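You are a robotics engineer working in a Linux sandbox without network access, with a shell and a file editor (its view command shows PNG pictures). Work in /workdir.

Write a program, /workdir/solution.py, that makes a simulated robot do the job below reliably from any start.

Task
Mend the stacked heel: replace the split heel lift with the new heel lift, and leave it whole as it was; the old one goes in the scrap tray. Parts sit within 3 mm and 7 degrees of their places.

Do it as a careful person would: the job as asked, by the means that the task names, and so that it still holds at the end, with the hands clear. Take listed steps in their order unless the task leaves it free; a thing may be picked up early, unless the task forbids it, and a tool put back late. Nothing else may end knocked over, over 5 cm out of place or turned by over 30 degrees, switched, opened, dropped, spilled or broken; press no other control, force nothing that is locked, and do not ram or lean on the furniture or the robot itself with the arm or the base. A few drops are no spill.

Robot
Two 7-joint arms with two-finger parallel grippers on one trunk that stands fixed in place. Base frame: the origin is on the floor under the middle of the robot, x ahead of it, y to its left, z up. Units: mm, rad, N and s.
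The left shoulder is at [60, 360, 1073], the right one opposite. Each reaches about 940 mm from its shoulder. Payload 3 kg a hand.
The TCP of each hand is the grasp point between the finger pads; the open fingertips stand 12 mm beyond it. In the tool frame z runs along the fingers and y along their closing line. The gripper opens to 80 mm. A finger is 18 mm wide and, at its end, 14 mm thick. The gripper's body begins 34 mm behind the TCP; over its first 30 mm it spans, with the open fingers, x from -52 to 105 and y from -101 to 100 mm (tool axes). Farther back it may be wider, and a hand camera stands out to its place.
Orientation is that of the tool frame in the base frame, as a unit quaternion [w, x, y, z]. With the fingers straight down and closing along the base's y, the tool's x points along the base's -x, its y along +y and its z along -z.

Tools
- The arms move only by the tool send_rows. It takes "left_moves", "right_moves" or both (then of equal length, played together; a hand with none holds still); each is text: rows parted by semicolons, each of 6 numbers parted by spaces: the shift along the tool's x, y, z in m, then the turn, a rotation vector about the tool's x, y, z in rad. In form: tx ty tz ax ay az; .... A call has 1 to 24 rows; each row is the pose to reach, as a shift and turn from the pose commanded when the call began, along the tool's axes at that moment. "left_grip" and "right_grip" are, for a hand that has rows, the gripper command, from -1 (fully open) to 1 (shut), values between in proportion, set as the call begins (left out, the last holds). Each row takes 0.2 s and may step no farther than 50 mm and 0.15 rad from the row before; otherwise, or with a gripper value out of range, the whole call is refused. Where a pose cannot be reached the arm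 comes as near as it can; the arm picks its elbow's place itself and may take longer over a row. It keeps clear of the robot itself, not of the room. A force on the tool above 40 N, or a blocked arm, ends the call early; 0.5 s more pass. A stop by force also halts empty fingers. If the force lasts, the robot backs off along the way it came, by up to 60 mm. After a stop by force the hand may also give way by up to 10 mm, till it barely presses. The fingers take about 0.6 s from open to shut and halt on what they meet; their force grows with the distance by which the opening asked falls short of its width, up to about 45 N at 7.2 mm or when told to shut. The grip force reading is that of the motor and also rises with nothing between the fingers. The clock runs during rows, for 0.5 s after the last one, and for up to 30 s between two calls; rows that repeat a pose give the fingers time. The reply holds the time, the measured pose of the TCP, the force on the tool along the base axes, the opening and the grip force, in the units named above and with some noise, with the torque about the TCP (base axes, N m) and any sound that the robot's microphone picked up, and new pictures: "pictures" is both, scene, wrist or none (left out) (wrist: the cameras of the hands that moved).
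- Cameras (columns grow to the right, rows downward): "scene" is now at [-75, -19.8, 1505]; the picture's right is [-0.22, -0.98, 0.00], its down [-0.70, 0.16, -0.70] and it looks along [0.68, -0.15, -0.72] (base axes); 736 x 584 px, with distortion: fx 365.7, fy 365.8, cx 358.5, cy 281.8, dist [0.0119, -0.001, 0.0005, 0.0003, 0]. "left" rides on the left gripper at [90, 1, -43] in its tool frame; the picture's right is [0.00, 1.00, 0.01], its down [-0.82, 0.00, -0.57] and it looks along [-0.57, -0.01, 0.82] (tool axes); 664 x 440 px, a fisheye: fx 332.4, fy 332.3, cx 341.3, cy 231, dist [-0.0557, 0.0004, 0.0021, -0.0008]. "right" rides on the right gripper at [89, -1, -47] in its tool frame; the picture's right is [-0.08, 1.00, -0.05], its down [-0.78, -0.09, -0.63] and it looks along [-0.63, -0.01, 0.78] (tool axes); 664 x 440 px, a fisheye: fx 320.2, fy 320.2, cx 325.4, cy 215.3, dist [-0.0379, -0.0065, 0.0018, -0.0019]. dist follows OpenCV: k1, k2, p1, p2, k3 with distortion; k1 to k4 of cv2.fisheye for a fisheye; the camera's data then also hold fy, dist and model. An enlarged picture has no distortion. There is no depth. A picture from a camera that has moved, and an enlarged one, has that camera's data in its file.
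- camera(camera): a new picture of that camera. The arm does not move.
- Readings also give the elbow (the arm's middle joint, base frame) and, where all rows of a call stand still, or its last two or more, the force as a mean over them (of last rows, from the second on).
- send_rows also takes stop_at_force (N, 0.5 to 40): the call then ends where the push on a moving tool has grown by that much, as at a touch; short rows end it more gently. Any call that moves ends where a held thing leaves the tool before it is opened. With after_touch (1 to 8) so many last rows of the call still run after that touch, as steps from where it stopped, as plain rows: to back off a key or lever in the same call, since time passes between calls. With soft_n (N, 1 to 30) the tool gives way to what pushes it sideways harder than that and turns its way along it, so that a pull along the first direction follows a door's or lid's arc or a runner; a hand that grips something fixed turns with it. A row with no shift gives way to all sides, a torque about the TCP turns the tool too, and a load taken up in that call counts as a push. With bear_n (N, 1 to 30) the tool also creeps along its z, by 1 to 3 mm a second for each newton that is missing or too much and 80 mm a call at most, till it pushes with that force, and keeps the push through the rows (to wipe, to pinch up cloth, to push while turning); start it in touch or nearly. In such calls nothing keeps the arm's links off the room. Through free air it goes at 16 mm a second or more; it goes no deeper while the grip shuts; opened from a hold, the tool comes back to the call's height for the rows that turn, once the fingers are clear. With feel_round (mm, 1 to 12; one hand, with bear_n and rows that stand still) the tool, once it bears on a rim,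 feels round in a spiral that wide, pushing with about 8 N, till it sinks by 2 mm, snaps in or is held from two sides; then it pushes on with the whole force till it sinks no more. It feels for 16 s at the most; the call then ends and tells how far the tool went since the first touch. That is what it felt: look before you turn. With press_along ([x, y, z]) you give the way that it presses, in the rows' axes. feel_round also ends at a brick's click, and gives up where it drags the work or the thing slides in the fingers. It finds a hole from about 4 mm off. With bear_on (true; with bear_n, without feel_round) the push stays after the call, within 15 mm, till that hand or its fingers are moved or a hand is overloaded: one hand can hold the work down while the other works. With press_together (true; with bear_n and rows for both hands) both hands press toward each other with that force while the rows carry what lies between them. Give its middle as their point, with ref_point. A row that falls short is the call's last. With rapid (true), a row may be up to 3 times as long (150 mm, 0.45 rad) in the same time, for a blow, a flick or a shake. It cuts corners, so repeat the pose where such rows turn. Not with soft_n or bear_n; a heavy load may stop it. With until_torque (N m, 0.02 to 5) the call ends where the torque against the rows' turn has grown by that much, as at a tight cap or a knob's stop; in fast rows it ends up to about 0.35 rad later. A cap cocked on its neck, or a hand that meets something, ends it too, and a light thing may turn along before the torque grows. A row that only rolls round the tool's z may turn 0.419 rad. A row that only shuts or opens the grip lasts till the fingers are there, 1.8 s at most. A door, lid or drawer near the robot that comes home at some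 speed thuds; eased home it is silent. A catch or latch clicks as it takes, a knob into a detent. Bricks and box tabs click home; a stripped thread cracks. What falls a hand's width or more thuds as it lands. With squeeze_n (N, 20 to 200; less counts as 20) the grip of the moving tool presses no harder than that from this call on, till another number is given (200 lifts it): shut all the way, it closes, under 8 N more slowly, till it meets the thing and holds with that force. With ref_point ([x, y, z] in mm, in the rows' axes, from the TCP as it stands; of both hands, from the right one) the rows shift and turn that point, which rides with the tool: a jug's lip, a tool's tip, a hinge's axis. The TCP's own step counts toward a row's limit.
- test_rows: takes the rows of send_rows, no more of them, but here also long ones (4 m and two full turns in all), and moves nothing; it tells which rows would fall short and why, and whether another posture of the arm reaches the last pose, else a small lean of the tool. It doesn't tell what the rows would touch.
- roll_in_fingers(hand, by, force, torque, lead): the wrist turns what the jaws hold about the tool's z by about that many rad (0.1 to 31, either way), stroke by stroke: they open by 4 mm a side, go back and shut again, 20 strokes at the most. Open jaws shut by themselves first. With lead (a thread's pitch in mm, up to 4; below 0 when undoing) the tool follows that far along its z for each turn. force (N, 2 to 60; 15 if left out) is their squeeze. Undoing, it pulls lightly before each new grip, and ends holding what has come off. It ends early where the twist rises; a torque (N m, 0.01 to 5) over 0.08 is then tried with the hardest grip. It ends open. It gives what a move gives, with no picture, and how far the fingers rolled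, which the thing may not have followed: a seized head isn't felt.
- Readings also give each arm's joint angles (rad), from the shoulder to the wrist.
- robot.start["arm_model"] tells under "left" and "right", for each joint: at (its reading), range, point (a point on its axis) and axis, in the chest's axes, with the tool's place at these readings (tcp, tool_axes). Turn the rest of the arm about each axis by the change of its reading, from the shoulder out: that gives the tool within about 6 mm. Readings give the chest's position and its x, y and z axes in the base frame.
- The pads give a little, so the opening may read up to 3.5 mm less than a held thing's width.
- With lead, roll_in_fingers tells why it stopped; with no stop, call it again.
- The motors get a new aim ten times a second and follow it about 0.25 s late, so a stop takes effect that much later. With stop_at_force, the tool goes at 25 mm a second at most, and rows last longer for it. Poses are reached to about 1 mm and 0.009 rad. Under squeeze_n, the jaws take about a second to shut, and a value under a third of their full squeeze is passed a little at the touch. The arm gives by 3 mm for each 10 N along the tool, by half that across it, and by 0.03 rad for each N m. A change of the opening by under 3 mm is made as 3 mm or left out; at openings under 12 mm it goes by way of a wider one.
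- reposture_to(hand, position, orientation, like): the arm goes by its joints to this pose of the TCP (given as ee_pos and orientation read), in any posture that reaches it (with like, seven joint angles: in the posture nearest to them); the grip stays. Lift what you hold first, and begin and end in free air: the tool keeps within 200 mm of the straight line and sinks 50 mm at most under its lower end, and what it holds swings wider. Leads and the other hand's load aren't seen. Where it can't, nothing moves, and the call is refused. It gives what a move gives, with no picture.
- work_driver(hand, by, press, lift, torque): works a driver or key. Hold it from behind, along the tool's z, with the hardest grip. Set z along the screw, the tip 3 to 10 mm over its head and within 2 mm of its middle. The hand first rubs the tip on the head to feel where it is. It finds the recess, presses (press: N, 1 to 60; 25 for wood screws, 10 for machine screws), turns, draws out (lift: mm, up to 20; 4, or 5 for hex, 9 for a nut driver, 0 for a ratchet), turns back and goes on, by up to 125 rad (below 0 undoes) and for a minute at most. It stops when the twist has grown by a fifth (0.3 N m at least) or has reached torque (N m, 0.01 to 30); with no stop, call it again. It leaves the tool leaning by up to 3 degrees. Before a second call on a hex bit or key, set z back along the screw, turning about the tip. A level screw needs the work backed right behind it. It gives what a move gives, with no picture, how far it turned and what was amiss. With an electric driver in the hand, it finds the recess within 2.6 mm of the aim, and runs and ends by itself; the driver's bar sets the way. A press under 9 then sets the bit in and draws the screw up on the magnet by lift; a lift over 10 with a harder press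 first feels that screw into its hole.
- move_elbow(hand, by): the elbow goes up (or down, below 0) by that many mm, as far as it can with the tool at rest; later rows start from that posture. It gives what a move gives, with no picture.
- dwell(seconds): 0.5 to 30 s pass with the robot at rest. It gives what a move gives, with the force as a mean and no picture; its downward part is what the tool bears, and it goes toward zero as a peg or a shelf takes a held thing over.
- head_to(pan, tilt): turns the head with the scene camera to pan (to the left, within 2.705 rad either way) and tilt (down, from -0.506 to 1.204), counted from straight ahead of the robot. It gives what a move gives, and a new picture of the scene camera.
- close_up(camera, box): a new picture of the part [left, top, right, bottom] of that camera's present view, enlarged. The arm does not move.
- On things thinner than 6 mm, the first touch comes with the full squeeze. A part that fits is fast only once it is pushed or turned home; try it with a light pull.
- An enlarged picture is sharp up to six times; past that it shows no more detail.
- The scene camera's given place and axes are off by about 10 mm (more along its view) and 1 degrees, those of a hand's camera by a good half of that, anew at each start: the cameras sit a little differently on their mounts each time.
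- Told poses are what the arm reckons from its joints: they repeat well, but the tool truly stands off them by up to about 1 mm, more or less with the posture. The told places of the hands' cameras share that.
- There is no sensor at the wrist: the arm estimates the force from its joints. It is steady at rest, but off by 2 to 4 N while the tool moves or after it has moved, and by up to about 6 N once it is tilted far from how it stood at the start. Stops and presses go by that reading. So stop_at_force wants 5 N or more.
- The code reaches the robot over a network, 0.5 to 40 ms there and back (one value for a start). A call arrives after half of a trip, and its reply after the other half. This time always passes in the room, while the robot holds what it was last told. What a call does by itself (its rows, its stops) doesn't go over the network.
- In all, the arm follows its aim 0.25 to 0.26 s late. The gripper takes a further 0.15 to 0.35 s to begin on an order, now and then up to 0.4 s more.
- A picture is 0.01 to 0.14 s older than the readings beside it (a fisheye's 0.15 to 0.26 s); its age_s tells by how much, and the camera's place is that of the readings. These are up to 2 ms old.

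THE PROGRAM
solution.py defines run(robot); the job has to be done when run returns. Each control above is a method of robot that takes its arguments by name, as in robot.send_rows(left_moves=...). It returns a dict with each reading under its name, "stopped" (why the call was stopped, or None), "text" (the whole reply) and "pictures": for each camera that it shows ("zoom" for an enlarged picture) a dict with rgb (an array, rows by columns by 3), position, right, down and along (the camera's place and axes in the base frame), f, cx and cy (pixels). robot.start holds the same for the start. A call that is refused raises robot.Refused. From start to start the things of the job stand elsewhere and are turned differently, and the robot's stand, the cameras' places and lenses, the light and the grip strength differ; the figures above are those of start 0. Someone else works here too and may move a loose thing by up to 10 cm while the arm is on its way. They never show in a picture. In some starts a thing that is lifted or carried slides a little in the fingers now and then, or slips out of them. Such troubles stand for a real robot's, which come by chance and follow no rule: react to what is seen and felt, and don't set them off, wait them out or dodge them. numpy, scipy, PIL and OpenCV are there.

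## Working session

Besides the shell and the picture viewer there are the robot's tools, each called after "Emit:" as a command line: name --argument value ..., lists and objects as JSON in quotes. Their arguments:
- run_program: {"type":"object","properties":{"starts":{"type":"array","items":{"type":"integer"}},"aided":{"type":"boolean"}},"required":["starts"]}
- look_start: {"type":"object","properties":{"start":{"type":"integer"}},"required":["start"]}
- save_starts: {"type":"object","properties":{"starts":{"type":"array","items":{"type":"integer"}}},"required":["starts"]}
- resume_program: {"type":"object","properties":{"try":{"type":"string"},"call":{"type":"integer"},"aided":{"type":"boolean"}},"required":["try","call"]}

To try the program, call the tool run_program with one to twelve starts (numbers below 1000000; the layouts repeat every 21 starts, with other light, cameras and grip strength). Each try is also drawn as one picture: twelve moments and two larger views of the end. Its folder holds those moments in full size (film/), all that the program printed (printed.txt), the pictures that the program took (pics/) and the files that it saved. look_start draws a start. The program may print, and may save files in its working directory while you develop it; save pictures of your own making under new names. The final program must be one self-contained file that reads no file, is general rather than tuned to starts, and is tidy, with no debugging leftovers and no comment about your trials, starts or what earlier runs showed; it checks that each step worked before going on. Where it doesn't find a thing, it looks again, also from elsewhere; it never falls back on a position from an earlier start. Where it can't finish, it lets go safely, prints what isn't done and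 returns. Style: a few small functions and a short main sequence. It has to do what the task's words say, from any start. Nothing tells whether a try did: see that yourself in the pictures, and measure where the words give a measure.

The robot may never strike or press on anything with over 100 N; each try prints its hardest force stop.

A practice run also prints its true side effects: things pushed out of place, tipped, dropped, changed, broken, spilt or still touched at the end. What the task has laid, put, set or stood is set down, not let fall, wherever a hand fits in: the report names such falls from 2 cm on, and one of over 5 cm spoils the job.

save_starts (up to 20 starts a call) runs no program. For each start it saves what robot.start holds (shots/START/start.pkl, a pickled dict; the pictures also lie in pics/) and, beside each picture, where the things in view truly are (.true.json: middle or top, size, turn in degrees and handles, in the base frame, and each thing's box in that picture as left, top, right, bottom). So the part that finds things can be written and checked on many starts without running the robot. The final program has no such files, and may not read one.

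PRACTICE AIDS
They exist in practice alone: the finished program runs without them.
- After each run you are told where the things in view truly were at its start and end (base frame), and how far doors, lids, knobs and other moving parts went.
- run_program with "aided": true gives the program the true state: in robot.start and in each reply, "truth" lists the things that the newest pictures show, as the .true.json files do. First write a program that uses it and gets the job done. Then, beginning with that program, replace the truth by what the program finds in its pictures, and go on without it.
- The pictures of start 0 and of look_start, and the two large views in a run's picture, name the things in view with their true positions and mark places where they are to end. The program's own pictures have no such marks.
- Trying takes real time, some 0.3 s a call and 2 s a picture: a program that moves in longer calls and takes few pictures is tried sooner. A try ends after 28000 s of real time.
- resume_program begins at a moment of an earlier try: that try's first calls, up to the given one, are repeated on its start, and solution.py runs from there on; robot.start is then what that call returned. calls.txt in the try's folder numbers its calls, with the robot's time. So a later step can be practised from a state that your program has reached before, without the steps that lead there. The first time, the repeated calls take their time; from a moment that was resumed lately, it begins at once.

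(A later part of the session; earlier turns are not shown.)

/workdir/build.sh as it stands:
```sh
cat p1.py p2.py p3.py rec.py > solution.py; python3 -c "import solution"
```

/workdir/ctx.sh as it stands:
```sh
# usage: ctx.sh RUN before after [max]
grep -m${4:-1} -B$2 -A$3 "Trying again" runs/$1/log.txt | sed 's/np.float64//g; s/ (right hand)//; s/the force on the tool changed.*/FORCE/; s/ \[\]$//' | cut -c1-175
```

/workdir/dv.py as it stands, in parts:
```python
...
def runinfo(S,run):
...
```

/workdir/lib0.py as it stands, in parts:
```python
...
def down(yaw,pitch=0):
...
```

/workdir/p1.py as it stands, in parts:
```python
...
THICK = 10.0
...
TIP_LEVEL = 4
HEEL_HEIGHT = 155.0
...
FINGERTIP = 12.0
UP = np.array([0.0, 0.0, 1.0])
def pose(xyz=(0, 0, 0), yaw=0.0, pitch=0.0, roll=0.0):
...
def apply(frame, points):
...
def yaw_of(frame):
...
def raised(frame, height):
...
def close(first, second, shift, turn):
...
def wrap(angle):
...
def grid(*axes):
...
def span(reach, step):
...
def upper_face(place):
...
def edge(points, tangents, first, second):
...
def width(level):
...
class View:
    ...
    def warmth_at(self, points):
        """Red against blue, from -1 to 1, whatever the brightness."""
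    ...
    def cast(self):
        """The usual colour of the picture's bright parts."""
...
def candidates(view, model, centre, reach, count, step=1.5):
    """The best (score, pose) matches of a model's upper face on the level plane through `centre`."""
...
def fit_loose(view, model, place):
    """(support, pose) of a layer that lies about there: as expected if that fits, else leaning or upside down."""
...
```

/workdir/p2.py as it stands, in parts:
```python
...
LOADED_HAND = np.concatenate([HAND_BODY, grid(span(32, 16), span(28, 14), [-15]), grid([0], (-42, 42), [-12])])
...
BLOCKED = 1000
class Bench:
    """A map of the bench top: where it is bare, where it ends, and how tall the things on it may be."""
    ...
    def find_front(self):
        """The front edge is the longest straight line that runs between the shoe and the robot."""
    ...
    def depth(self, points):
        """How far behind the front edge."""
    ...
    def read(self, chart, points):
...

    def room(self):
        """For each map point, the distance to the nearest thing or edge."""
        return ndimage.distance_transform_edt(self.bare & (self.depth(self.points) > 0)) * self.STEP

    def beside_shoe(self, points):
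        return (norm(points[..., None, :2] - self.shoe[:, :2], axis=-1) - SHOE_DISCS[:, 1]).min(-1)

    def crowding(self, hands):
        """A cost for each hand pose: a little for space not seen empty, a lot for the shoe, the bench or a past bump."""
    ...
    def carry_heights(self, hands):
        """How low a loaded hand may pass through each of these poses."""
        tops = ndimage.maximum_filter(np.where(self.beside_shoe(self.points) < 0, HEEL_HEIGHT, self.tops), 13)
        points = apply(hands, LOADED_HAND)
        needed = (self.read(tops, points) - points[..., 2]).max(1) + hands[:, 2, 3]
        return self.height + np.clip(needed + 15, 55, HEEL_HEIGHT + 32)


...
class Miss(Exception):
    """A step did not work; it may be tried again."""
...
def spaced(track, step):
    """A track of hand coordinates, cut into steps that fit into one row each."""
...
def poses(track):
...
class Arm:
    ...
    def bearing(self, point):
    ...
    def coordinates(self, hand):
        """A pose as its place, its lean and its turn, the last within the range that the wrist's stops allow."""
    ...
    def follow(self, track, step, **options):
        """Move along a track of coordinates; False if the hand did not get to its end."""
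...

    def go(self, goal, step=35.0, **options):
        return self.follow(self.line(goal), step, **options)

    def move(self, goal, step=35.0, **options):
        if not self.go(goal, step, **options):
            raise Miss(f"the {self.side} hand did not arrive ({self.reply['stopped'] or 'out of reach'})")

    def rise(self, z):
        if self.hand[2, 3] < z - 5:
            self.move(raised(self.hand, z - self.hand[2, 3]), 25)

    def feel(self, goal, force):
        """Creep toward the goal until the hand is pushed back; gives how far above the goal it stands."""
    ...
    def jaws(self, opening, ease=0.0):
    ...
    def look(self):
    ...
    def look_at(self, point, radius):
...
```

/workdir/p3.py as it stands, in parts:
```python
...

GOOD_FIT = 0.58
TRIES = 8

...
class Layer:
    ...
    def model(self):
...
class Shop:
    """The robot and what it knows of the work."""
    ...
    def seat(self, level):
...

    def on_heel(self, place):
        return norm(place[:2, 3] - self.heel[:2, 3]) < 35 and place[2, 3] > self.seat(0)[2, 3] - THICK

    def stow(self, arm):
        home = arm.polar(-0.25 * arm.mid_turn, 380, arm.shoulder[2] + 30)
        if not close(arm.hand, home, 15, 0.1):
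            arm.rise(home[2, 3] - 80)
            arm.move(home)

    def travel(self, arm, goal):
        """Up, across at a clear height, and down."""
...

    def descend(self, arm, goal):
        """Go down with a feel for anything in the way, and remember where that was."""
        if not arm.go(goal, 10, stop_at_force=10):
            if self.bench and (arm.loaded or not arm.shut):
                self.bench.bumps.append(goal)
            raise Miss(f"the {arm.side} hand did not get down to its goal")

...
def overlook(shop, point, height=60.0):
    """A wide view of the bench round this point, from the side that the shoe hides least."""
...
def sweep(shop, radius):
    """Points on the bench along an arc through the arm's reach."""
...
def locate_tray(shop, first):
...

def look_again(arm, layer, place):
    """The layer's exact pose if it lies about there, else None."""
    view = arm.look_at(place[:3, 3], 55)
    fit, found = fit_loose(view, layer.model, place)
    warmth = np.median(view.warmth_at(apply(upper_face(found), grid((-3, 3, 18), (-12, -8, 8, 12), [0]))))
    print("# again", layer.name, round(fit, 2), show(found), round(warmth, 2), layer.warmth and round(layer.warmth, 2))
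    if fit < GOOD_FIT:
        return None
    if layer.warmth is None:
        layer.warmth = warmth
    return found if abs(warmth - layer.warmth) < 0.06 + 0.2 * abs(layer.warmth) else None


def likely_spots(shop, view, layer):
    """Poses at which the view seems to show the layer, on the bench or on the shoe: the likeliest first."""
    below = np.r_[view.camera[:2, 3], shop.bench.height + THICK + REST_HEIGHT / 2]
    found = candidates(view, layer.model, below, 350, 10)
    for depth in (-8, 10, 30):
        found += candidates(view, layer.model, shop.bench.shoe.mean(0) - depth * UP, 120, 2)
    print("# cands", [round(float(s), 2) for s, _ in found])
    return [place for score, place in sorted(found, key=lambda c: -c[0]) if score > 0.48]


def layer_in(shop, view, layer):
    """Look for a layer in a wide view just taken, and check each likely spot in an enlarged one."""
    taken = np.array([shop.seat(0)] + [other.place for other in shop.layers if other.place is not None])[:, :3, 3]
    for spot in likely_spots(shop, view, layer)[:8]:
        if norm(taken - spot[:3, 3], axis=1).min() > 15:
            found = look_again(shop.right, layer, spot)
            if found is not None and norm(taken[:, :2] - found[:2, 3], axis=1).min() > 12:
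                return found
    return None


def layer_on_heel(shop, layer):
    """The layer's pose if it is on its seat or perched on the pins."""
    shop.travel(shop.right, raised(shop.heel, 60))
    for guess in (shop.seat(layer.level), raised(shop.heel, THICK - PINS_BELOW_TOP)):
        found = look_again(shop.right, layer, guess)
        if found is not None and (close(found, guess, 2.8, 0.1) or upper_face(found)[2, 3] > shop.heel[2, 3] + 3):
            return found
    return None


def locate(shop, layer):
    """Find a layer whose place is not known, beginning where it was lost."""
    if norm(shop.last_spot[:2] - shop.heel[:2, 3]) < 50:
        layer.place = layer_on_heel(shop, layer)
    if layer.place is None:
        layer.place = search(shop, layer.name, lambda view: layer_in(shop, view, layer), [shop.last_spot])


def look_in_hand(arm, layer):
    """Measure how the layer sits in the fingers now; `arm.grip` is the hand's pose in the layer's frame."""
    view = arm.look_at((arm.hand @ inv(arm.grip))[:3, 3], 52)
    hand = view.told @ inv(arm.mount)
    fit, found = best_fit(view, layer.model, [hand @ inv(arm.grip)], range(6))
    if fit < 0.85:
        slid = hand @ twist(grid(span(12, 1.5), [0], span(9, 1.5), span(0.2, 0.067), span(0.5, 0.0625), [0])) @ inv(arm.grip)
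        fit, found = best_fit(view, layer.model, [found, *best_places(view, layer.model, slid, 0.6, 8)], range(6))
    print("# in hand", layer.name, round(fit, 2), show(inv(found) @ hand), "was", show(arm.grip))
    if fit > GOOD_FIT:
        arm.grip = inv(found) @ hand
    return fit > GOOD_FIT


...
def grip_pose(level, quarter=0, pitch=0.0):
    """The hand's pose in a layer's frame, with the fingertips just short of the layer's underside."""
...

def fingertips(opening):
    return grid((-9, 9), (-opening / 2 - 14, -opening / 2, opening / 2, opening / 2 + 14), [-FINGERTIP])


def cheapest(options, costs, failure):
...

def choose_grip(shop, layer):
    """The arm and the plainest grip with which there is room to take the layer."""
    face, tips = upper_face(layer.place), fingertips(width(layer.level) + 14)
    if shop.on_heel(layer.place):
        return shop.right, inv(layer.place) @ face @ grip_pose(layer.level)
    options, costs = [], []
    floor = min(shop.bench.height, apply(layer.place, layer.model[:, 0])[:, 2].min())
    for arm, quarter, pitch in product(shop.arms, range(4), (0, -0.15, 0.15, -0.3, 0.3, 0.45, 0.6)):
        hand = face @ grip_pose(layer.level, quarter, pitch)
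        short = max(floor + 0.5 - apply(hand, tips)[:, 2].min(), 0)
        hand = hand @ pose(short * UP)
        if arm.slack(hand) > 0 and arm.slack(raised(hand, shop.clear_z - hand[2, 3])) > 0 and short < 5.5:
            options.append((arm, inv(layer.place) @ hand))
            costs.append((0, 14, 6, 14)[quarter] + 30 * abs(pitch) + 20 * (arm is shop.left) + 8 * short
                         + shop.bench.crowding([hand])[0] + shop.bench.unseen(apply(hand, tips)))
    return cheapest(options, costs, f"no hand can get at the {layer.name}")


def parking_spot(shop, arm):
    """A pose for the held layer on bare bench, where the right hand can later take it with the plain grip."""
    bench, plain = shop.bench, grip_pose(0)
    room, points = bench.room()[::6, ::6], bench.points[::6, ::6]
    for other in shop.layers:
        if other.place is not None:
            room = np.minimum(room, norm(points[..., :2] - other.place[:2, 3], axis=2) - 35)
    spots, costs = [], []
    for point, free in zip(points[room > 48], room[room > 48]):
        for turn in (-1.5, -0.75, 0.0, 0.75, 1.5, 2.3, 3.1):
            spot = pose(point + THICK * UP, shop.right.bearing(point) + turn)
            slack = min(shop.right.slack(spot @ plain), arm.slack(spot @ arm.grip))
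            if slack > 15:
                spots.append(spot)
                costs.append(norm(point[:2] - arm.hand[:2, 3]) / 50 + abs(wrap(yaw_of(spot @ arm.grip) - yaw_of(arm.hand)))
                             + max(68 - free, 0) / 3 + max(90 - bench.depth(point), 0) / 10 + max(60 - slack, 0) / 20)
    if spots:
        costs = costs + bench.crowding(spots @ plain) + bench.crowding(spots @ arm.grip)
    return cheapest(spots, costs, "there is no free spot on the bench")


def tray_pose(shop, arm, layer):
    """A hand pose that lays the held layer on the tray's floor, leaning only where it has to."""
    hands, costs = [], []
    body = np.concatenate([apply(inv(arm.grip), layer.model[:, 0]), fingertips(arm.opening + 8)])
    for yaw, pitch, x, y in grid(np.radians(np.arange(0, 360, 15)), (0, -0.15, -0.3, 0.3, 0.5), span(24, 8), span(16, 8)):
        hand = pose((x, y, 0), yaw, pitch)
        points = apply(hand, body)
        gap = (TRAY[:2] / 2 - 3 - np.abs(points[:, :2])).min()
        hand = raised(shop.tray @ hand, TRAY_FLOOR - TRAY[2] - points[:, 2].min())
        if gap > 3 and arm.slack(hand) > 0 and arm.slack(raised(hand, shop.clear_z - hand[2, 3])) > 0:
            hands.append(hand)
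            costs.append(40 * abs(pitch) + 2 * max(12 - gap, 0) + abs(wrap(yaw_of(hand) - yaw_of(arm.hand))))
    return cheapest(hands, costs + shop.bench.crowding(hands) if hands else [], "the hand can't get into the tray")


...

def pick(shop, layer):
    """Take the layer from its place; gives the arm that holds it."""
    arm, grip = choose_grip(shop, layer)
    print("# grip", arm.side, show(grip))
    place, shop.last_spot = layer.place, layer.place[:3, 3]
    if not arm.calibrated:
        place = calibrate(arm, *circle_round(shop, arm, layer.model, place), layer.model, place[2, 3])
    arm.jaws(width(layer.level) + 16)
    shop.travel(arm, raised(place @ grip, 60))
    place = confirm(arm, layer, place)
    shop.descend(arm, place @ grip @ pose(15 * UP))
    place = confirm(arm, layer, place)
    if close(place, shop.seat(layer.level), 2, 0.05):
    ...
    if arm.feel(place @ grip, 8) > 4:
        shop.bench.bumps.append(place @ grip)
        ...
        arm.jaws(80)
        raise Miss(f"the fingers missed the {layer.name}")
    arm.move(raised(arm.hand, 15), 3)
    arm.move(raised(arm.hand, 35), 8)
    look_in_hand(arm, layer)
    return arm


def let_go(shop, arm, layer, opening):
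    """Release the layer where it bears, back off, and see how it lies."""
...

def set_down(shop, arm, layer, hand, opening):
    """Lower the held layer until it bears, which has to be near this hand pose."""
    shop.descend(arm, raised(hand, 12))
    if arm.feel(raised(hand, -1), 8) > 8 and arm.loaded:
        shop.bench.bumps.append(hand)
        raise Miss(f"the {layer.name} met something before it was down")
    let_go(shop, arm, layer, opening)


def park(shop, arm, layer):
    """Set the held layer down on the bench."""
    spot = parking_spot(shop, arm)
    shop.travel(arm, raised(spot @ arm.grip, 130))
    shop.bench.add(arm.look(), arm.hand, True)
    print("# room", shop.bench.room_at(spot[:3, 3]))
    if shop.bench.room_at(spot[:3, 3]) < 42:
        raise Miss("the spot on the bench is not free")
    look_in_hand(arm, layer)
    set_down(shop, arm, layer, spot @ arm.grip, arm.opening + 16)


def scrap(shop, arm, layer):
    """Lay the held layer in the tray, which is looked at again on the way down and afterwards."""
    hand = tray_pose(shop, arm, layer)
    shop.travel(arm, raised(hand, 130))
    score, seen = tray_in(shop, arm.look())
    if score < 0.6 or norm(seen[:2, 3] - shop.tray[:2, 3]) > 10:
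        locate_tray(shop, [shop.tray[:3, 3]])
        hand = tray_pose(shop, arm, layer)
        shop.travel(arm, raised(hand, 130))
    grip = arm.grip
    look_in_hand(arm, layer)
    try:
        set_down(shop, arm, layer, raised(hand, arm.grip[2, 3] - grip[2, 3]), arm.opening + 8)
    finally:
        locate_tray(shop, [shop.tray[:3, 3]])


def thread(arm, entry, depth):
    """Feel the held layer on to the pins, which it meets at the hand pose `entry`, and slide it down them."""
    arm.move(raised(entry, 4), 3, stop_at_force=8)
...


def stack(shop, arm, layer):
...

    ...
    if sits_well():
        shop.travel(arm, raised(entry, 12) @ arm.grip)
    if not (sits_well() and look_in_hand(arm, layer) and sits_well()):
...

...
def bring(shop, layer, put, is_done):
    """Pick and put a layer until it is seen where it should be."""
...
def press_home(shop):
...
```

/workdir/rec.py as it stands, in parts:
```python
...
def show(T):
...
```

View /workdir/v/a.png

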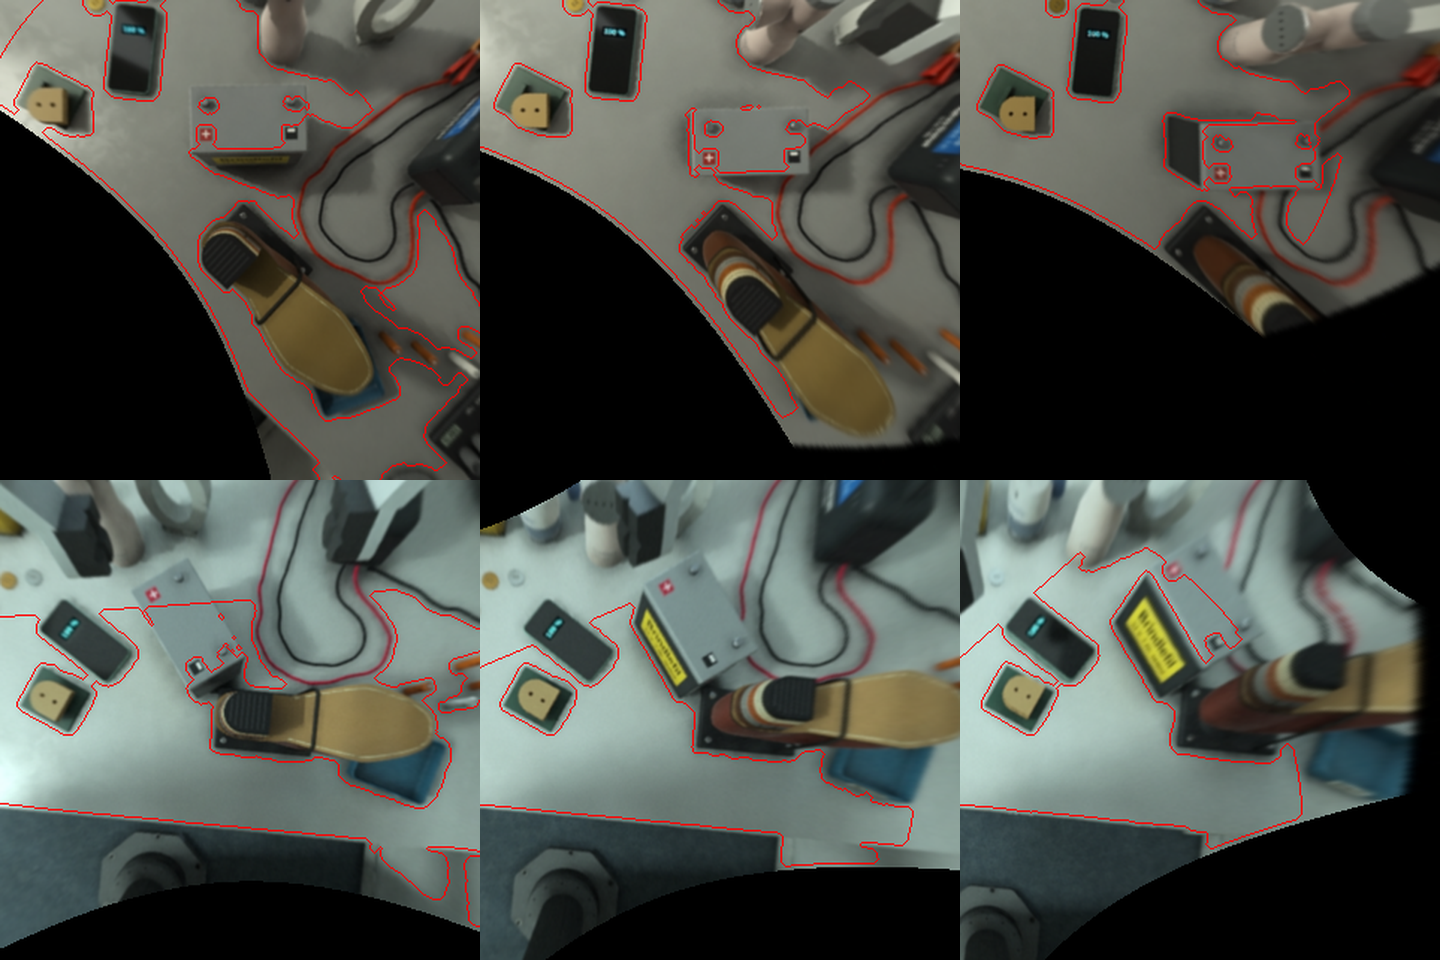

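```bash
cd /workdir
python3 - <<'E'
def sub(s,a,b):
    assert a in s, a
    return s.replace(a,b)
def between(s,a,b,new):
    i=s.index(a); j=s.index(b,i); return s[:i]+new+s[j:]
s=open('p2.py').read()
s=between(s,"    def room(self):","    def beside_shoe",'''    def at_back(self):
        """The part behind the shoe, where things stand whose tops may pass for bare bench."""
        return self.depth(self.points) > self.depth(self.centre) + 60

    def room(self):
        """For each map point, the distance to the nearest thing or edge."""
        return ndimage.distance_transform_edt(self.bare & (self.depth(self.points) > 0) & ~self.at_back()) * self.STEP

''')
s=sub(s,'''        tops = ndimage.maximum_filter(np.where(self.beside_shoe(self.points) < 0, HEEL_HEIGHT, self.tops), 13)
        points = apply(hands, LOADED_HAND)
        needed = (self.read(tops, points) - points[..., 2]).max(1) + hands[:, 2, 3]
''','''        tops = np.max([self.tops, HEEL_HEIGHT * (self.beside_shoe(self.points) < 0), 110 * self.at_back()], 0)
        points = apply(hands, LOADED_HAND)
        needed = (self.read(ndimage.maximum_filter(tops, 13), points) - points[..., 2]).max(1) + hands[:, 2, 3]
''')
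s=between(s,"    def go(self","    def rise",'''    def go(self, goal, step=35.0, **options):
        return self.follow(self.line(goal), step, **options)

    def move(self, goal, step=35.0, **options):
        self.check(self.go(goal, step, **options))

    def check(self, arrived):
        if not arrived:
            raise Miss(f"the {self.side} hand did not arrive ({self.reply['stopped'] or 'out of reach'})")

''')
open('p2.py','w').write(s)

s=open('p3.py').read()
s=sub(s,"TRIES = 8","TRIES = 14")
s=sub(s,'''    def descend(self, arm, goal):''','''    def carry(self, arm, goal):
        """Across as low as there is room, so that a layer that slips has no long fall, and then down."""
        line = arm.line(goal)
        track = spaced(line, 8)
        track[:, 2] = ndimage.maximum_filter1d(self.bench.carry_heights(poses(track)), 3)
        track[:, 2] = ndimage.grey_closing(track[:, 2], 9, mode="nearest")
        track[-1, 2] = max(track[-1, 2], goal[2, 3])
        print("# carry", (track[::3, 2] - self.bench.height).round().astype(int).tolist())
        arm.check(arm.follow(np.r_[line[:1], track], 22))
        self.descend(arm, goal)

    def descend(self, arm, goal):''')
s=between(s,"def look_again(","def likely_spots",'''def warmth_of(view, place):
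    return np.median(view.warmth_at(apply(upper_face(place), grid((-3, 3, 18), (-12, -8, 8, 12), [0]))))


def look_again(arm, layer, place, others=()):
    """The layer's exact pose if it lies about there and its colour is not rather that of one of the others."""
    view = arm.look_at(place[:3, 3], 55)
    fit, found = fit_loose(view, layer.model, place)
    warmth = warmth_of(view, found)
    print("# again", layer.name, round(fit, 2), show(found), round(warmth, 2), layer.warmth and round(layer.warmth, 2))
    if fit < GOOD_FIT:
        return None
    if layer.warmth is None:
        layer.warmth = warmth
    nearest = min((abs(warmth - other.warmth) for other in others if other.warmth is not None), default=1)
    return found if abs(warmth - layer.warmth) < nearest + 0.05 + 0.2 * abs(layer.warmth) else None


''')
s=sub(s,'''    for depth in (-8, 10, 30):
        found += candidates(view, layer.model, shop.bench.shoe.mean(0) - depth * UP, 120, 2)''','''    for depth in (-8, 10, 30, 50):
        found += candidates(view, layer.model, shop.heel[:3, 3] - depth * UP, 200, 2)''')
s=sub(s,"on the bench or on the shoe: the","on the bench or higher up: the")
s=between(s,"def layer_in(","def locate(",'''def layer_in(shop, view, layer):
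    """Look for a layer in a wide view just taken, and check each likely spot in an enlarged one."""
    def is_new(place):
        return not any(norm(place[:2, 3] - other[:2, 3]) < 18 and abs(wrap(yaw_of(place) - yaw_of(other))) < 0.13
                       for other in known)

    known = [shop.heel] + [other.place for other in shop.layers if other.place is not None]
    for spot in [spot for spot in likely_spots(shop, view, layer) if is_new(spot)][:6]:
        found = look_again(shop.right, layer, spot, shop.layers)
        if found is not None and is_new(found):
            return found
    return None


def layer_on_heel(shop, layer):
    """The layer's pose if it is on its seat, stuck on the pins or perched on them."""
    shop.travel(shop.right, raised(shop.heel, 60))
    for level in range(layer.level, TIP_LEVEL + 2):
        found = look_again(shop.right, layer, shop.seat(level), shop.layers)
        if found is not None and (norm(found[:2, 3] - shop.heel[:2, 3]) < 2.5 or found[2, 3] > shop.heel[2, 3] + 3):
            return found
    return None


''')
s=sub(s,"if fit < 0.85:\n        slid","if fit < 0.8:\n        slid")
s=between(s,"def choose_grip(","def tray_pose(",'''def choose_grip(shop, layer):
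    """The arm and the plainest grip with which there is room to take the layer, and how tight that is."""
    face, tips, bench = upper_face(layer.place), fingertips(width(layer.level) + 14), shop.bench
    if close(layer.place, shop.seat(layer.level), 5, 0.1):
        return 0, shop.right, grip_pose(layer.level)
    options = [(2 * BLOCKED, None, None)]
    floor = min(bench.height, apply(layer.place, layer.model[:, 0])[:, 2].min())
    for arm, quarter, pitch in product(shop.arms, range(4), (0, -0.15, 0.15, -0.3, 0.3, 0.45, 0.6)):
        hand = face @ grip_pose(layer.level, quarter, pitch)
        short = max(floor + 0.5 - apply(hand, tips)[:, 2].min(), 0)
        hand = hand @ pose(short * UP)
        if shop.reaches(arm, hand) and short < 5.5:
            cost = (0, 14, 6, 14)[quarter] + 30 * abs(pitch) + 20 * (arm is shop.left) + 8 * short
            cost += bench.crowding([hand])[0] + bench.read(~bench.bare, apply(hand, tips)).sum()
            options.append((cost, arm, inv(layer.place) @ hand))
    return min(options, key=lambda option: option[0])


def choose_drag(shop, layer):
    """Where one open fingertip can be set on the layer and where to draw it to, and how tight that is."""
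    arm, bench, face = shop.right, shop.bench, upper_face(layer.place)
    shifts = np.array([(70 * np.cos(a), 70 * np.sin(a), 0) for a in np.radians(np.arange(0, 360, 15))])
    ways = face[:3, 3] + shifts[:, None] * np.array([0.6, 0.8, 1.0, 1.3])[:, None]
    shift = pose(shifts[np.argmax(bench.read(bench.room(), ways).sum(1) - 0.1 * bench.depth(ways).sum(1))])
    starts, costs = [], []
    for yaw, pitch, side, x, y in grid(np.radians(np.arange(0, 360, 15)), (0, -0.3, 0.35, 0.7), (-1, 1), (-18, 0, 16), span(14, 14)):
        touch = apply(face, np.array([(x, y, 0)]))[0]
        start = pose(touch, yaw, pitch) @ pose((0, 0, 0), roll=-0.1 * side) @ pose((-9 * np.sign(pitch), -47 * side, FINGERTIP))
        if shop.reaches(arm, start) and arm.slack(shift @ start) > 0:
            starts.append(start)
            costs.append(10 * abs(pitch) + np.hypot(x, y) / 3)
    if not starts:
        return 2 * BLOCKED, None, None
    costs = costs + np.maximum(bench.crowding(starts), bench.crowding(shift @ starts))
    return costs.min(), starts[costs.argmin()], shift


def parking_spot(shop, arm, grip):
    """A pose for the held layer's upper face on bare bench, where the right hand can take it with the plain grip."""
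    bench, plain = shop.bench, grip_pose(0)
    room, points = bench.room()[::5, ::5], bench.points[::5, ::5]
    for other in shop.layers:
        if other.place is not None:
            room = np.minimum(room, norm(points[..., :2] - other.place[:2, 3], axis=2) - 35)
    spots, costs = [], []
    for point, free in zip(points[room > 48], room[room > 48]):
        for turn in (-1.5, -0.75, 0.0, 0.75, 1.5, 2.3, 3.1):
            spot = pose(point + THICK * UP, shop.right.bearing(point) + turn)
            slack = min(shop.right.slack(spot @ plain), arm.slack(spot @ grip))
            if slack > 15:
                spots.append(spot)
                costs.append(norm(point[:2] - shop.heel[:2, 3]) / 40 + abs(np.diff(arm.line(spot @ grip)[:, 6])[0]) + turn
                             + max(60 - free, 0) / 3 + max(140 - bench.depth(point), 0) / 8 + max(60 - slack, 0) / 20
                             + 10 * ((inv(shop.heel) @ spot)[0, 3] > 0))
    if spots:
        costs = costs + bench.crowding(spots @ plain) + bench.crowding(spots @ grip)
    return cheapest(spots, costs, "there is no free spot on the bench")


''')
s=sub(s,"if gap > 3 and arm.slack(hand) > 0 and arm.slack(raised(hand, shop.clear_z - hand[2, 3])) > 0:","if gap > 3 and shop.reaches(arm, hand):")
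s=between(s,"    def on_heel(","    def stow(",'''    def reaches(self, arm, hand):
        return arm.slack(hand) > 0 and arm.slack(raised(hand, self.clear_z - hand[2, 3])) > 0

''')
s=between(s,"def pick(","    place, shop.last_spot = layer.place",'''def drag_out(shop, layer, start, shift):
    """Draw the layer toward open bench with one fingertip."""
    arm, shop.last_spot, layer.place = shop.right, (shift @ layer.place)[:3, 3], None
    arm.jaws(80)
    shop.travel(arm, raised(start, 12))
    arm.feel(raised(start, -8), 6)
    arm.go(shift @ raised(arm.hand, -2.5), 4, stop_at_force=18)
    arm.rise(shop.clear_z)


def pick(shop, layer):
    """Take the layer from its place; gives the arm that holds it."""
    cost, arm, grip = choose_grip(shop, layer)
    print("# grip", round(cost, 1), arm and arm.side, arm and show(grip))
    if cost > TIGHT and layer.place[2, 3] < shop.bench.height + 2 * THICK:
        drag_cost, start, shift = choose_drag(shop, layer)
        print("# drag", round(drag_cost, 1), start is not None and (show(start), show(shift)))
        if drag_cost + TIGHT < min(cost, BLOCKED):
            drag_out(shop, layer, start, shift)
            raise Miss(f"the {layer.name} had to be drawn into the open first")
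    if cost >= BLOCKED:
        raise Miss(f"no hand can get at the {layer.name}")
''')
s=sub(s,"GOOD_FIT = 0.58","GOOD_FIT = 0.58\nTIGHT = 40")
s=sub(s,'''    arm.move(raised(arm.hand, 15), 3)
    arm.move(raised(arm.hand, 35), 8)
    look_in_hand(arm, layer)
''','''    on_pins = norm(place[:2, 3] - shop.heel[:2, 3]) < 35
    arm.move(raised(arm.hand, 18 + on_pins * (shop.heel[2, 3] - place[2, 3])), 4)
''')
s=between(s,"def set_down(","def thread(",'''def set_down(shop, arm, layer, hand, opening):
    """Carry the held layer to this hand pose, less what it has slid, and lower it until it bears."""
    place = hand @ inv(arm.grip)
    shop.carry(arm, raised(hand, 35))
    look_in_hand(arm, layer)
    hand = raised(hand, lowest(place, layer) - lowest(hand @ inv(arm.grip), layer))
    shop.descend(arm, raised(hand, 12))
    if arm.feel(raised(hand, -1.5), 8) > 9 and arm.loaded:
        shop.bench.bumps.append(hand)
        raise Miss(f"the {layer.name} met something before it was down")
    let_go(shop, arm, layer, opening)


def hand_over(shop, giver, layer):
    """Pass the layer to the other hand, which takes it from its other face; gives that hand's arm."""
    taker = shop.other(giver)
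    ahead = np.outer(np.arange(500, 750, 10), (1, 0, 0)) + (shop.clear_z + 10) * UP
    point = ahead[np.argmin(np.abs(shop.bench.depth(ahead) - 160))]
    offer = pose(point, roll=np.sign(giver.mid_turn) * np.pi / 2) @ pose(yaw=giver.mid_turn)
    giver.rise(shop.clear_z)
    giver.move(offer)
    if not look_in_hand(giver, layer):
        raise Miss(f"the {layer.name} can't be made out in the hand")
    place, across = giver.hand @ inv(giver.grip), abs(giver.grip[0, 0]) > 0.7
    grips = [grip_pose(layer.level, quarter + across) @ pose(-UP) for quarter in (0, 2)]
    grip = min(grips, key=lambda grip: abs(taker.coordinates(place @ grip)[6] - taker.mid_turn))
    taker.jaws(80)
    taker.move(place @ grip @ pose(90 * UP))
    taker.move(place @ grip @ pose(20 * UP), 10)
    taker.move(place @ grip, 4, stop_at_force=12)
    taker.jaws(0)
    if not taker.loaded:
        raise Miss(f"the {taker.side} hand missed the {layer.name}")
    taker.grip = inv(place) @ taker.hand
    giver.jaws(80)
    giver.move(giver.hand @ pose(90 * UP), 15)
    shop.stow(giver)
    taker.move(pose(point, taker.bearing(point)))
    return taker


def park(shop, arm, layer):
    """Set the held layer down on the bench, the right way up."""
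    if arm.grip[2, 2] < 0:
        arm = hand_over(shop, arm, layer)
    set_down(shop, arm, layer, parking_spot(shop, arm, arm.grip) @ arm.grip, arm.opening + 16)


def scrap(shop, arm, layer):
    """Lay the held layer in the tray, which is looked at again afterwards."""
    try:
        set_down(shop, arm, layer, tray_pose(shop, arm, layer), arm.opening + 8)
    finally:
        locate_tray(shop, [shop.tray[:3, 3]])


''')
s=sub(s,"def fingertips(",'''def lowest(place, layer):
    return apply(place, layer.model[:, 0])[:, 2].min()


def fingertips(''')
s=sub(s,"floor = min(bench.height, apply(layer.place, layer.model[:, 0])[:, 2].min())","floor = min(bench.height, lowest(layer.place, layer))")
s=sub(s,"shop.travel(arm, raised(entry, 12) @ arm.grip)","shop.carry(arm, raised(entry, 12) @ arm.grip)")
open('p3.py','w').write(s)
E
sh build.sh; grep -n "188\.\|186\." runs/016_start17/calls.txt | cut -c1-100; grep -n "41[0-9]\.[0-9]" runs/016_start18/calls.txt | cut -c1-100;  grep -n "10[5-8]\.[0-9]" runs/016_start14/calls.txt | cut -c1-100
```

```text
98:98 186.7 s send_rows
99:99 188.8 s send_rows
199:199 412.1 s send_rows
200:200 413.8 s send_rows
201:201 415.7 s send_rows
202:202 417.4 s send_rows
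203:203 417.4 s close_up
49:49 105.5 s send_rows
50:50 107.6 s send_rows
51:51 108.5 s send_rows
```

```bash
cd /workdir && cat > harness.py <<'E'
"""python3 harness.py RUN BODYFILE -> solution.py that rebuilds the shop of RUN (for resume_program) and runs body(shop)"""
import sys,pickle,os,numpy as np
os.system('sh build.sh')
import solution as S, dv
run='runs/'+sys.argv[1]; fix,heel=dv.runinfo(S,run); st=pickle.load(open(run+'/log.pkl','rb'))[0][3]
am={s:{'point':[[float(v) for v in st['arm_model'][s]['point'][0]]]} for s in ('left','right')}
src=''.join(open(f).read() for f in ('p1.py','p2.py','p3.py'))+f'''
def run(robot):
    st=dict(robot.dwell(seconds=0.5)); st['arm_model']={am}; st['chest position']={[float(v) for v in st['chest position']]}
    st['pictures']={{c:robot.camera(camera=c)['pictures'][c] for c in ('left','right')}}
    robot.start=st
    shop=Shop(robot); shop.heel=np.array({heel.tolist()}); a=shop.right
    a.fix=np.array({fix.tolist()}); a.calibrated=True; a.white=a.look().cast()
    a.jaws(80); shop.bench=Bench(shop.heel)
    [overlook(shop, point, 130) for point in sweep(shop, 690)]; shop.bench.find_front()
    try: body(shop)
    except Miss as why: print('Not done',why)
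'''+open(sys.argv[2]).read()+open('rec.py').read()
open('solution.py','w').write(src)
E
cat > b17.py <<'E'
def body(shop):
    l=Layer('lift 3',2); shop.layers=[l]; shop.last_spot=np.array([785.,-190,730]); l.warmth=0.45
    shop.layers+=[Layer('c',3,pose((691,-118,728),np.radians(-21)),0.1),Layer('t',4,pose((662,-224,728),np.radians(-30)),0.),Layer('n',1,pose((640,68,742),np.radians(-124)),0.2)]
    bring(shop,l,stack,is_stacked)
E
python3 harness.py 016_start17 b17.py
```

```text
(no output)
```

Emit:
resume_program --try "016_start17" --call 99 --aided true

```text
start 17: the program ran to its end; ended at 283 s after 44 calls; force stops 0; side effects: none; picture: runs/017_start17/film.png
truly, at the start (base frame, mm): heel lift middle [776.0, -305.0, 828.0], turned -85.0 degrees; new heel lift middle [640.0, 68.0, 737.0], turned -124.0 degrees; heel lift middle [776.0, -307.0, 847.0], turned -85.0 degrees; heel lift middle [776.0, -308.0, 857.0], turned -85.0 degrees; rubber heel tip middle [776.0, -309.0, 868.0], turned -85.0 degrees; split heel lift middle [776.0, -306.0, 838.0], turned -85.0 degrees; heel scrap top [802.0, -638.0, 722.0], turned -96.0 degrees; lift rest middle [650.0, 68.0, 725.0], turned -114.0 degrees
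truly, at the end (base frame, mm): heel lift middle [776.0, -305.0, 828.0], turned -85.0 degrees; new heel lift middle [640.0, 68.0, 737.0], turned -124.0 degrees; heel lift middle [776.0, -307.0, 847.0], turned -85.0 degrees; heel lift middle [691.0, -118.0, 723.0], turned -21.0 degrees; rubber heel tip middle [662.0, -224.0, 723.0], turned -30.0 degrees; split heel lift middle [776.0, -306.0, 838.0], turned -85.0 degrees; heel scrap top [802.0, -638.0, 722.0], turned -96.0 degrees; scooter battery middle [877.0, -211.0, 769.0], turned -66.0 degrees; red lead middle [984.0, -392.0, 721.0]; black lead middle [1021.0, -392.0, 721.0]; rechargeable cell middle [917.0, -585.0, 743.0], turned -112.0 degrees; rechargeable cell middle [963.0, -562.0, 743.0], turned -60.0 degrees; mobile phone middle [868.0, -23.0, 722.0], turned 5.0 degrees; steamer filler cap middle [1064.0, -75.0, 889.0], turned -76.0 degrees; battery charger switch middle [1127.0, -412.0, 829.0], slid to 0.0 (shut 0.0, open 14.0); scrap tray middle [802.0, -638.0, 731.0], turned -96.0 degrees
truly, parts that move: bobble remover power slides from 0 (shut) to 14 (open) mm: 0 at the start, 0 to 0 on the way, 0 at the end; cell charger lid turns from 0 (shut) to 105 (open) degrees: 99.2 at the start, 99.2 to 99.2 on the way, 99.2 at the end; battery charger switch slides from 0 (shut) to 14 (open) mm: 0 at the start, 0 to 0 on the way, 0 at the end; cordless clothes steamer power slides from 0 (shut) to 14 (open) mm: 0 at the start, 0 to 0 on the way, 0 at the end
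T: the lift 3 had to be drawn into the open first
```

```bash
cd /workdir && sh ctx.sh 017_start17 10 34; cat > b18.py <<'E'
def body(shop):
    l=Layer('lift 4',3); shop.layers=[l]; shop.last_spot=np.array([578.,-202,730]); l.warmth=0.05
    shop.layers+=[Layer('t',4,pose((620,-225,734),np.radians(-72)),0.)]
    bring(shop,l,stack,is_stacked)
    bring(shop,shop.layers[1],stack,is_stacked)
    press_home(shop)
E
python3 harness.py 016_start18 b18.py
```

```text
#   fits [(0.8)]
# again lift 3 0.8 [786.2 -192.9 728.8 | 12.8 0.0 0.0] 0.41 0.45
# grip 67.9 right [-1.5 0.0 4.2 | -90.0 -8.6 0.0]
# drag 18.3 ('[779.2 -133.7 747.3 | 180.0 40.1 -5.7]', '[-18.1 67.6 0.0 | 0.0 0.0 0.0]')
# right 212.0 [736.9 -150.7 961.7 | 102.0 2.1 -11.0] -> [737.1 -150.9 962.2 | 102.0 2.0 -10.9] [-0.5, -0.8, 0.2] 79.7 0.1 
# right 215.7 [779.2 -133.7 933.0 | 180.0 40.1 -5.7] -> [779.1 -133.5 932.9 | 179.8 40.3 -5.6] [-1.3, -0.6, -0.4] 79.7 0.1 
# right 223.3 [779.2 -133.7 759.3 | 180.0 40.1 -5.7] -> [779.6 -133.1 759.5 | -179.7 40.4 -5.5] [-0.4, -1.2, 1.8] 79.7 0.0 
# right 226.5 [779.2 -133.7 739.3 | 180.0 40.1 -5.7] -> [779.0 -132.9 746.6 | -179.8 40.3 -5.6] [0.0, -0.9, 1.8] 79.7 0.2 stopped in row 13: FORCE
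# right 230.8 [760.9 -65.3 744.1 | -179.8 40.3 -5.6] -> [761.5 -65.9 746.3 | 180.0 40.0 -5.7] [-0.3, -1.8, 5.7] 79.9 0.8 
# right 233.1 [761.5 -65.9 933.0 | 180.0 40.0 -5.7] -> [761.2 -66.6 932.7 | 179.5 39.8 -6.4] [0.2, -0.1, -0.2] 79.7 0.0 
Trying again: the lift 3 had to be drawn into the open first
# right 236.8 [713.1 -90.1 964.9 | 96.5 1.9 -8.4] -> [713.3 -89.5 966.2 | 96.3 2.2 -8.6] [0.1, 0.7, -0.2] 79.7 0.0 
# right 240.3 [671.1 -110.6 993.0 | 22.2 20.1 0.0] -> [671.8 -110.7 992.3 | 22.7 19.8 -0.0] [0.1, -1.8, -0.3] 79.7 0.1 
# cands [0.78, 0.78, 0.71, 0.54, 0.42, 0.4, 0.4, 0.4, 0.39, 0.38, 0.39, 0.37, 0.52, 0.37, 0.61, 0.42, 0.49, 0.47]
#   fits [(0.82)]
# again lift 3 0.82 [767.9 -126.5 728.3 | 13.0 0.0 0.0] 0.37 0.45
# grip 12.6 right [3.0 0.0 4.2 | 0.0 -8.6 -0.0]
# right 247.8 [671.8 -110.7 992.3 | 22.7 19.8 -0.0] -> [671.5 -111.5 992.5 | 22.7 19.8 -0.0] [0.1, -1.8, -0.6] 68.9 0.1 
# right 249.7 [770.8 -125.9 933.0 | 13.0 -8.6 -0.0] -> [769.8 -126.5 932.6 | 12.8 -8.4 -0.0] [-2.6, -1.5, 0.8] 68.9 0.0 
# right 256.0 [770.8 -125.9 792.5 | 13.0 -8.6 -0.0] -> [771.5 -125.2 792.2 | 12.8 -8.4 -0.0] [-1.4, 0.2, 0.8] 68.9 0.0 
#   fits [(0.88)]
# again lift 3 0.88 [767.9 -124.5 728.1 | 13.0 0.0 0.0] 0.31 0.45
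# right 258.7 [768.7 -124.3 747.2 | 13.0 -8.6 -0.0] -> [768.8 -124.3 746.7 | 13.2 -8.8 -0.1] [-0.6, -1.0, 1.5] 68.9 0.0 
#   fits [(0.82)]
# again lift 3 0.82 [768.1 -124.8 727.9 | 13.0 0.0 0.0] 0.07 0.45
# right 261.6 [771.0 -124.1 732.1 | 13.0 -8.6 -0.0] -> [770.8 -124.2 732.7 | 13.2 -8.8 -0.1] [0.0, -1.2, 0.3] 68.9 0.0 
# right 263.5 [770.8 -124.2 732.7 | 13.2 -8.8 -0.1] -> [770.7 -124.2 732.5 | 13.2 -8.8 -0.1] [0.0, -1.1, -0.1] 51.2 36.8 
# right 265.2 [770.7 -124.2 750.5 | 13.2 -8.8 -0.1] -> [770.9 -124.3 750.5 | 13.2 -8.8 -0.1] [0.1, -1.4, -0.5] 51.2 36.6 
# carry [187, 187, 187, 187, 187, 187, 187, 187, 187, 187, 187]
# right 268.3 [772.6 -186.8 905.0 | -19.4 -6.1 0.4] -> [772.6 -187.1 904.5 | -19.6 -5.5 0.7] [-0.3, -0.6, 0.2] 50.2 32.9 
# right 271.0 [776.1 -312.5 905.0 | -85.0 -8.8 -0.1] -> [776.9 -312.9 905.4 | -84.8 -9.3 -0.0] [-0.1, 0.1, -1.0] 50.2 33.0 
# right 272.1 [776.1 -312.5 897.6 | -85.0 -8.8 -0.1] -> [775.7 -311.9 898.3 | -85.4 -8.5 0.2] [-1.1, -0.2, 0.2] 50.2 33.0 
# in hand lift 3 0.86 [2.5 0.0 8.4 | 0.2 -8.2 0.7] was [2.7 0.0 4.6 | 0.2 -8.8 -0.1]
# right 274.1 [776.1 -312.3 893.4 | -85.0 -8.2 0.7] -> [776.8 -312.3 893.0 | -84.7 -8.1 0.3] [-0.2, -0.4, -0.2] 50.2 33.1 
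# right 276.1 [776.1 -312.3 884.4 | -85.0 -8.2 0.7] -> [776.0 -312.3 884.8 | -85.4 -8.2 0.8] [0.7, -0.2, 0.2] 50.2 33.0 
# right 280.4 [776.1 -312.3 858.4 | -85.0 -8.2 0.7] -> [776.0 -312.0 861.9 | -84.9 -8.2 0.7] [-1.5, -0.5, 7.4] 50.2 33.0 
# right 281.7 [776.0 -312.0 863.4 | -84.9 -8.2 0.7] -> [776.1 -312.2 862.9 | -84.9 -8.2 0.7] [0.2, 1.2, 0.1] 66.1 0.0 
# right 283.4 [776.1 -312.2 927.9 | -84.9 -8.2 0.7] -> [775.7 -312.8 928.3 | -84.9 -8.2 0.7] [0.6, -0.6, -1.1] 66.1 0.0 
#   fits [(0.78), (0.73), (0.47)]
# again lift 3 0.78 [775.7 -309.5 854.3 | -85.1 0.0 0.0] 0.41 0.45
```

Emit:
resume_program --try "016_start18" --call 199

```text
start 18: the program ran to its end; ended at 544 s after 69 calls; force stops 0; side effects: heel lift4 is still touched; picture: runs/018_start18/film.png
truly, at the start (base frame, mm): heel lift middle [674.0, -335.0, 834.0], turned -95.0 degrees; new heel lift middle [707.0, -35.0, 743.0], turned -119.0 degrees; heel lift middle [674.0, -337.0, 853.0], turned -95.0 degrees; heel lift middle [674.0, -338.0, 863.0], turned -95.0 degrees; rubber heel tip middle [674.0, -339.0, 874.0], turned -95.0 degrees; split heel lift middle [674.0, -336.0, 844.0], turned -95.0 degrees; heel scrap top [608.0, -590.0, 728.0], turned -112.0 degrees; lift rest middle [707.0, -35.0, 731.0], turned -119.0 degrees; scrap tray middle [608.0, -590.0, 737.0], turned -112.0 degrees; mobile phone middle [803.0, -85.0, 728.0], turned -38.0 degrees
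truly, at the end (base frame, mm): heel lift middle [674.0, -335.0, 834.0], turned -95.0 degrees; new heel lift middle [674.0, -336.0, 844.0], turned -95.0 degrees; heel lift middle [674.0, -338.0, 853.0], turned -96.0 degrees; heel lift middle [652.0, -33.0, 913.0], turned 17.0 degrees; rubber heel tip middle [620.0, -225.0, 729.0], turned -72.0 degrees; split heel lift middle [595.0, -596.0, 733.0], turned 8.0 degrees; heel scrap top [608.0, -590.0, 728.0], turned -112.0 degrees; lift rest middle [707.0, -35.0, 731.0], turned -119.0 degrees; mobile phone middle [803.0, -85.0, 728.0], turned -38.0 degrees; coin middle [855.0, 79.0, 725.0], turned -64.0 degrees; scooter battery middle [794.0, -267.0, 775.0], turned -149.0 degrees; coin middle [909.0, 3.0, 725.0], turned -87.0 degrees; coin middle [904.0, 46.0, 725.0], turned -116.0 degrees; steamer filler cap middle [961.0, -147.0, 895.0], turned -98.0 degrees; coin middle [880.0, 103.0, 725.0], turned 113.0 degrees; cordless clothes steamer middle [937.0, -144.0, 811.0], turned -98.0 degrees
truly, parts that move: battery charger switch slides from 0 (shut) to 14 (open) mm: 0 at the start, 0 to 0 on the way, 0 at the end; cell charger lid turns from 0 (shut) to 105 (open) degrees: 93.6 at the start, 93.6 to 93.6 on the way, 93.6 at the end; bobble remover power slides from 0 (shut) to 14 (open) mm: -0 at the start, -0 to -0 on the way, -0 at the end; cordless clothes steamer power slides from 0 (shut) to 14 (open) mm: 0 at the start, 0 to 0 on the way, 0 at the end

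T: the left hand did not arrive (out of reach)
T: the left hand did not arrive (out of reach)
T: the left hand did not arrive (out of reach)
T: the left hand did not arrive (out of reach)
T: the left hand did not arrive (out of reach)
T: the left hand did not arrive (out of reach)
T: the left hand did not arrive (out of reach)
T: the left hand did not arrive (out of reach)
T: the left hand did not arrive (out of reach)
T: the left hand did not arrive (out of reach)
T: the left hand did not arrive (out of reach)
T: the left hand did not arrive (out of reach)
Not done could not stack the lift 4
```

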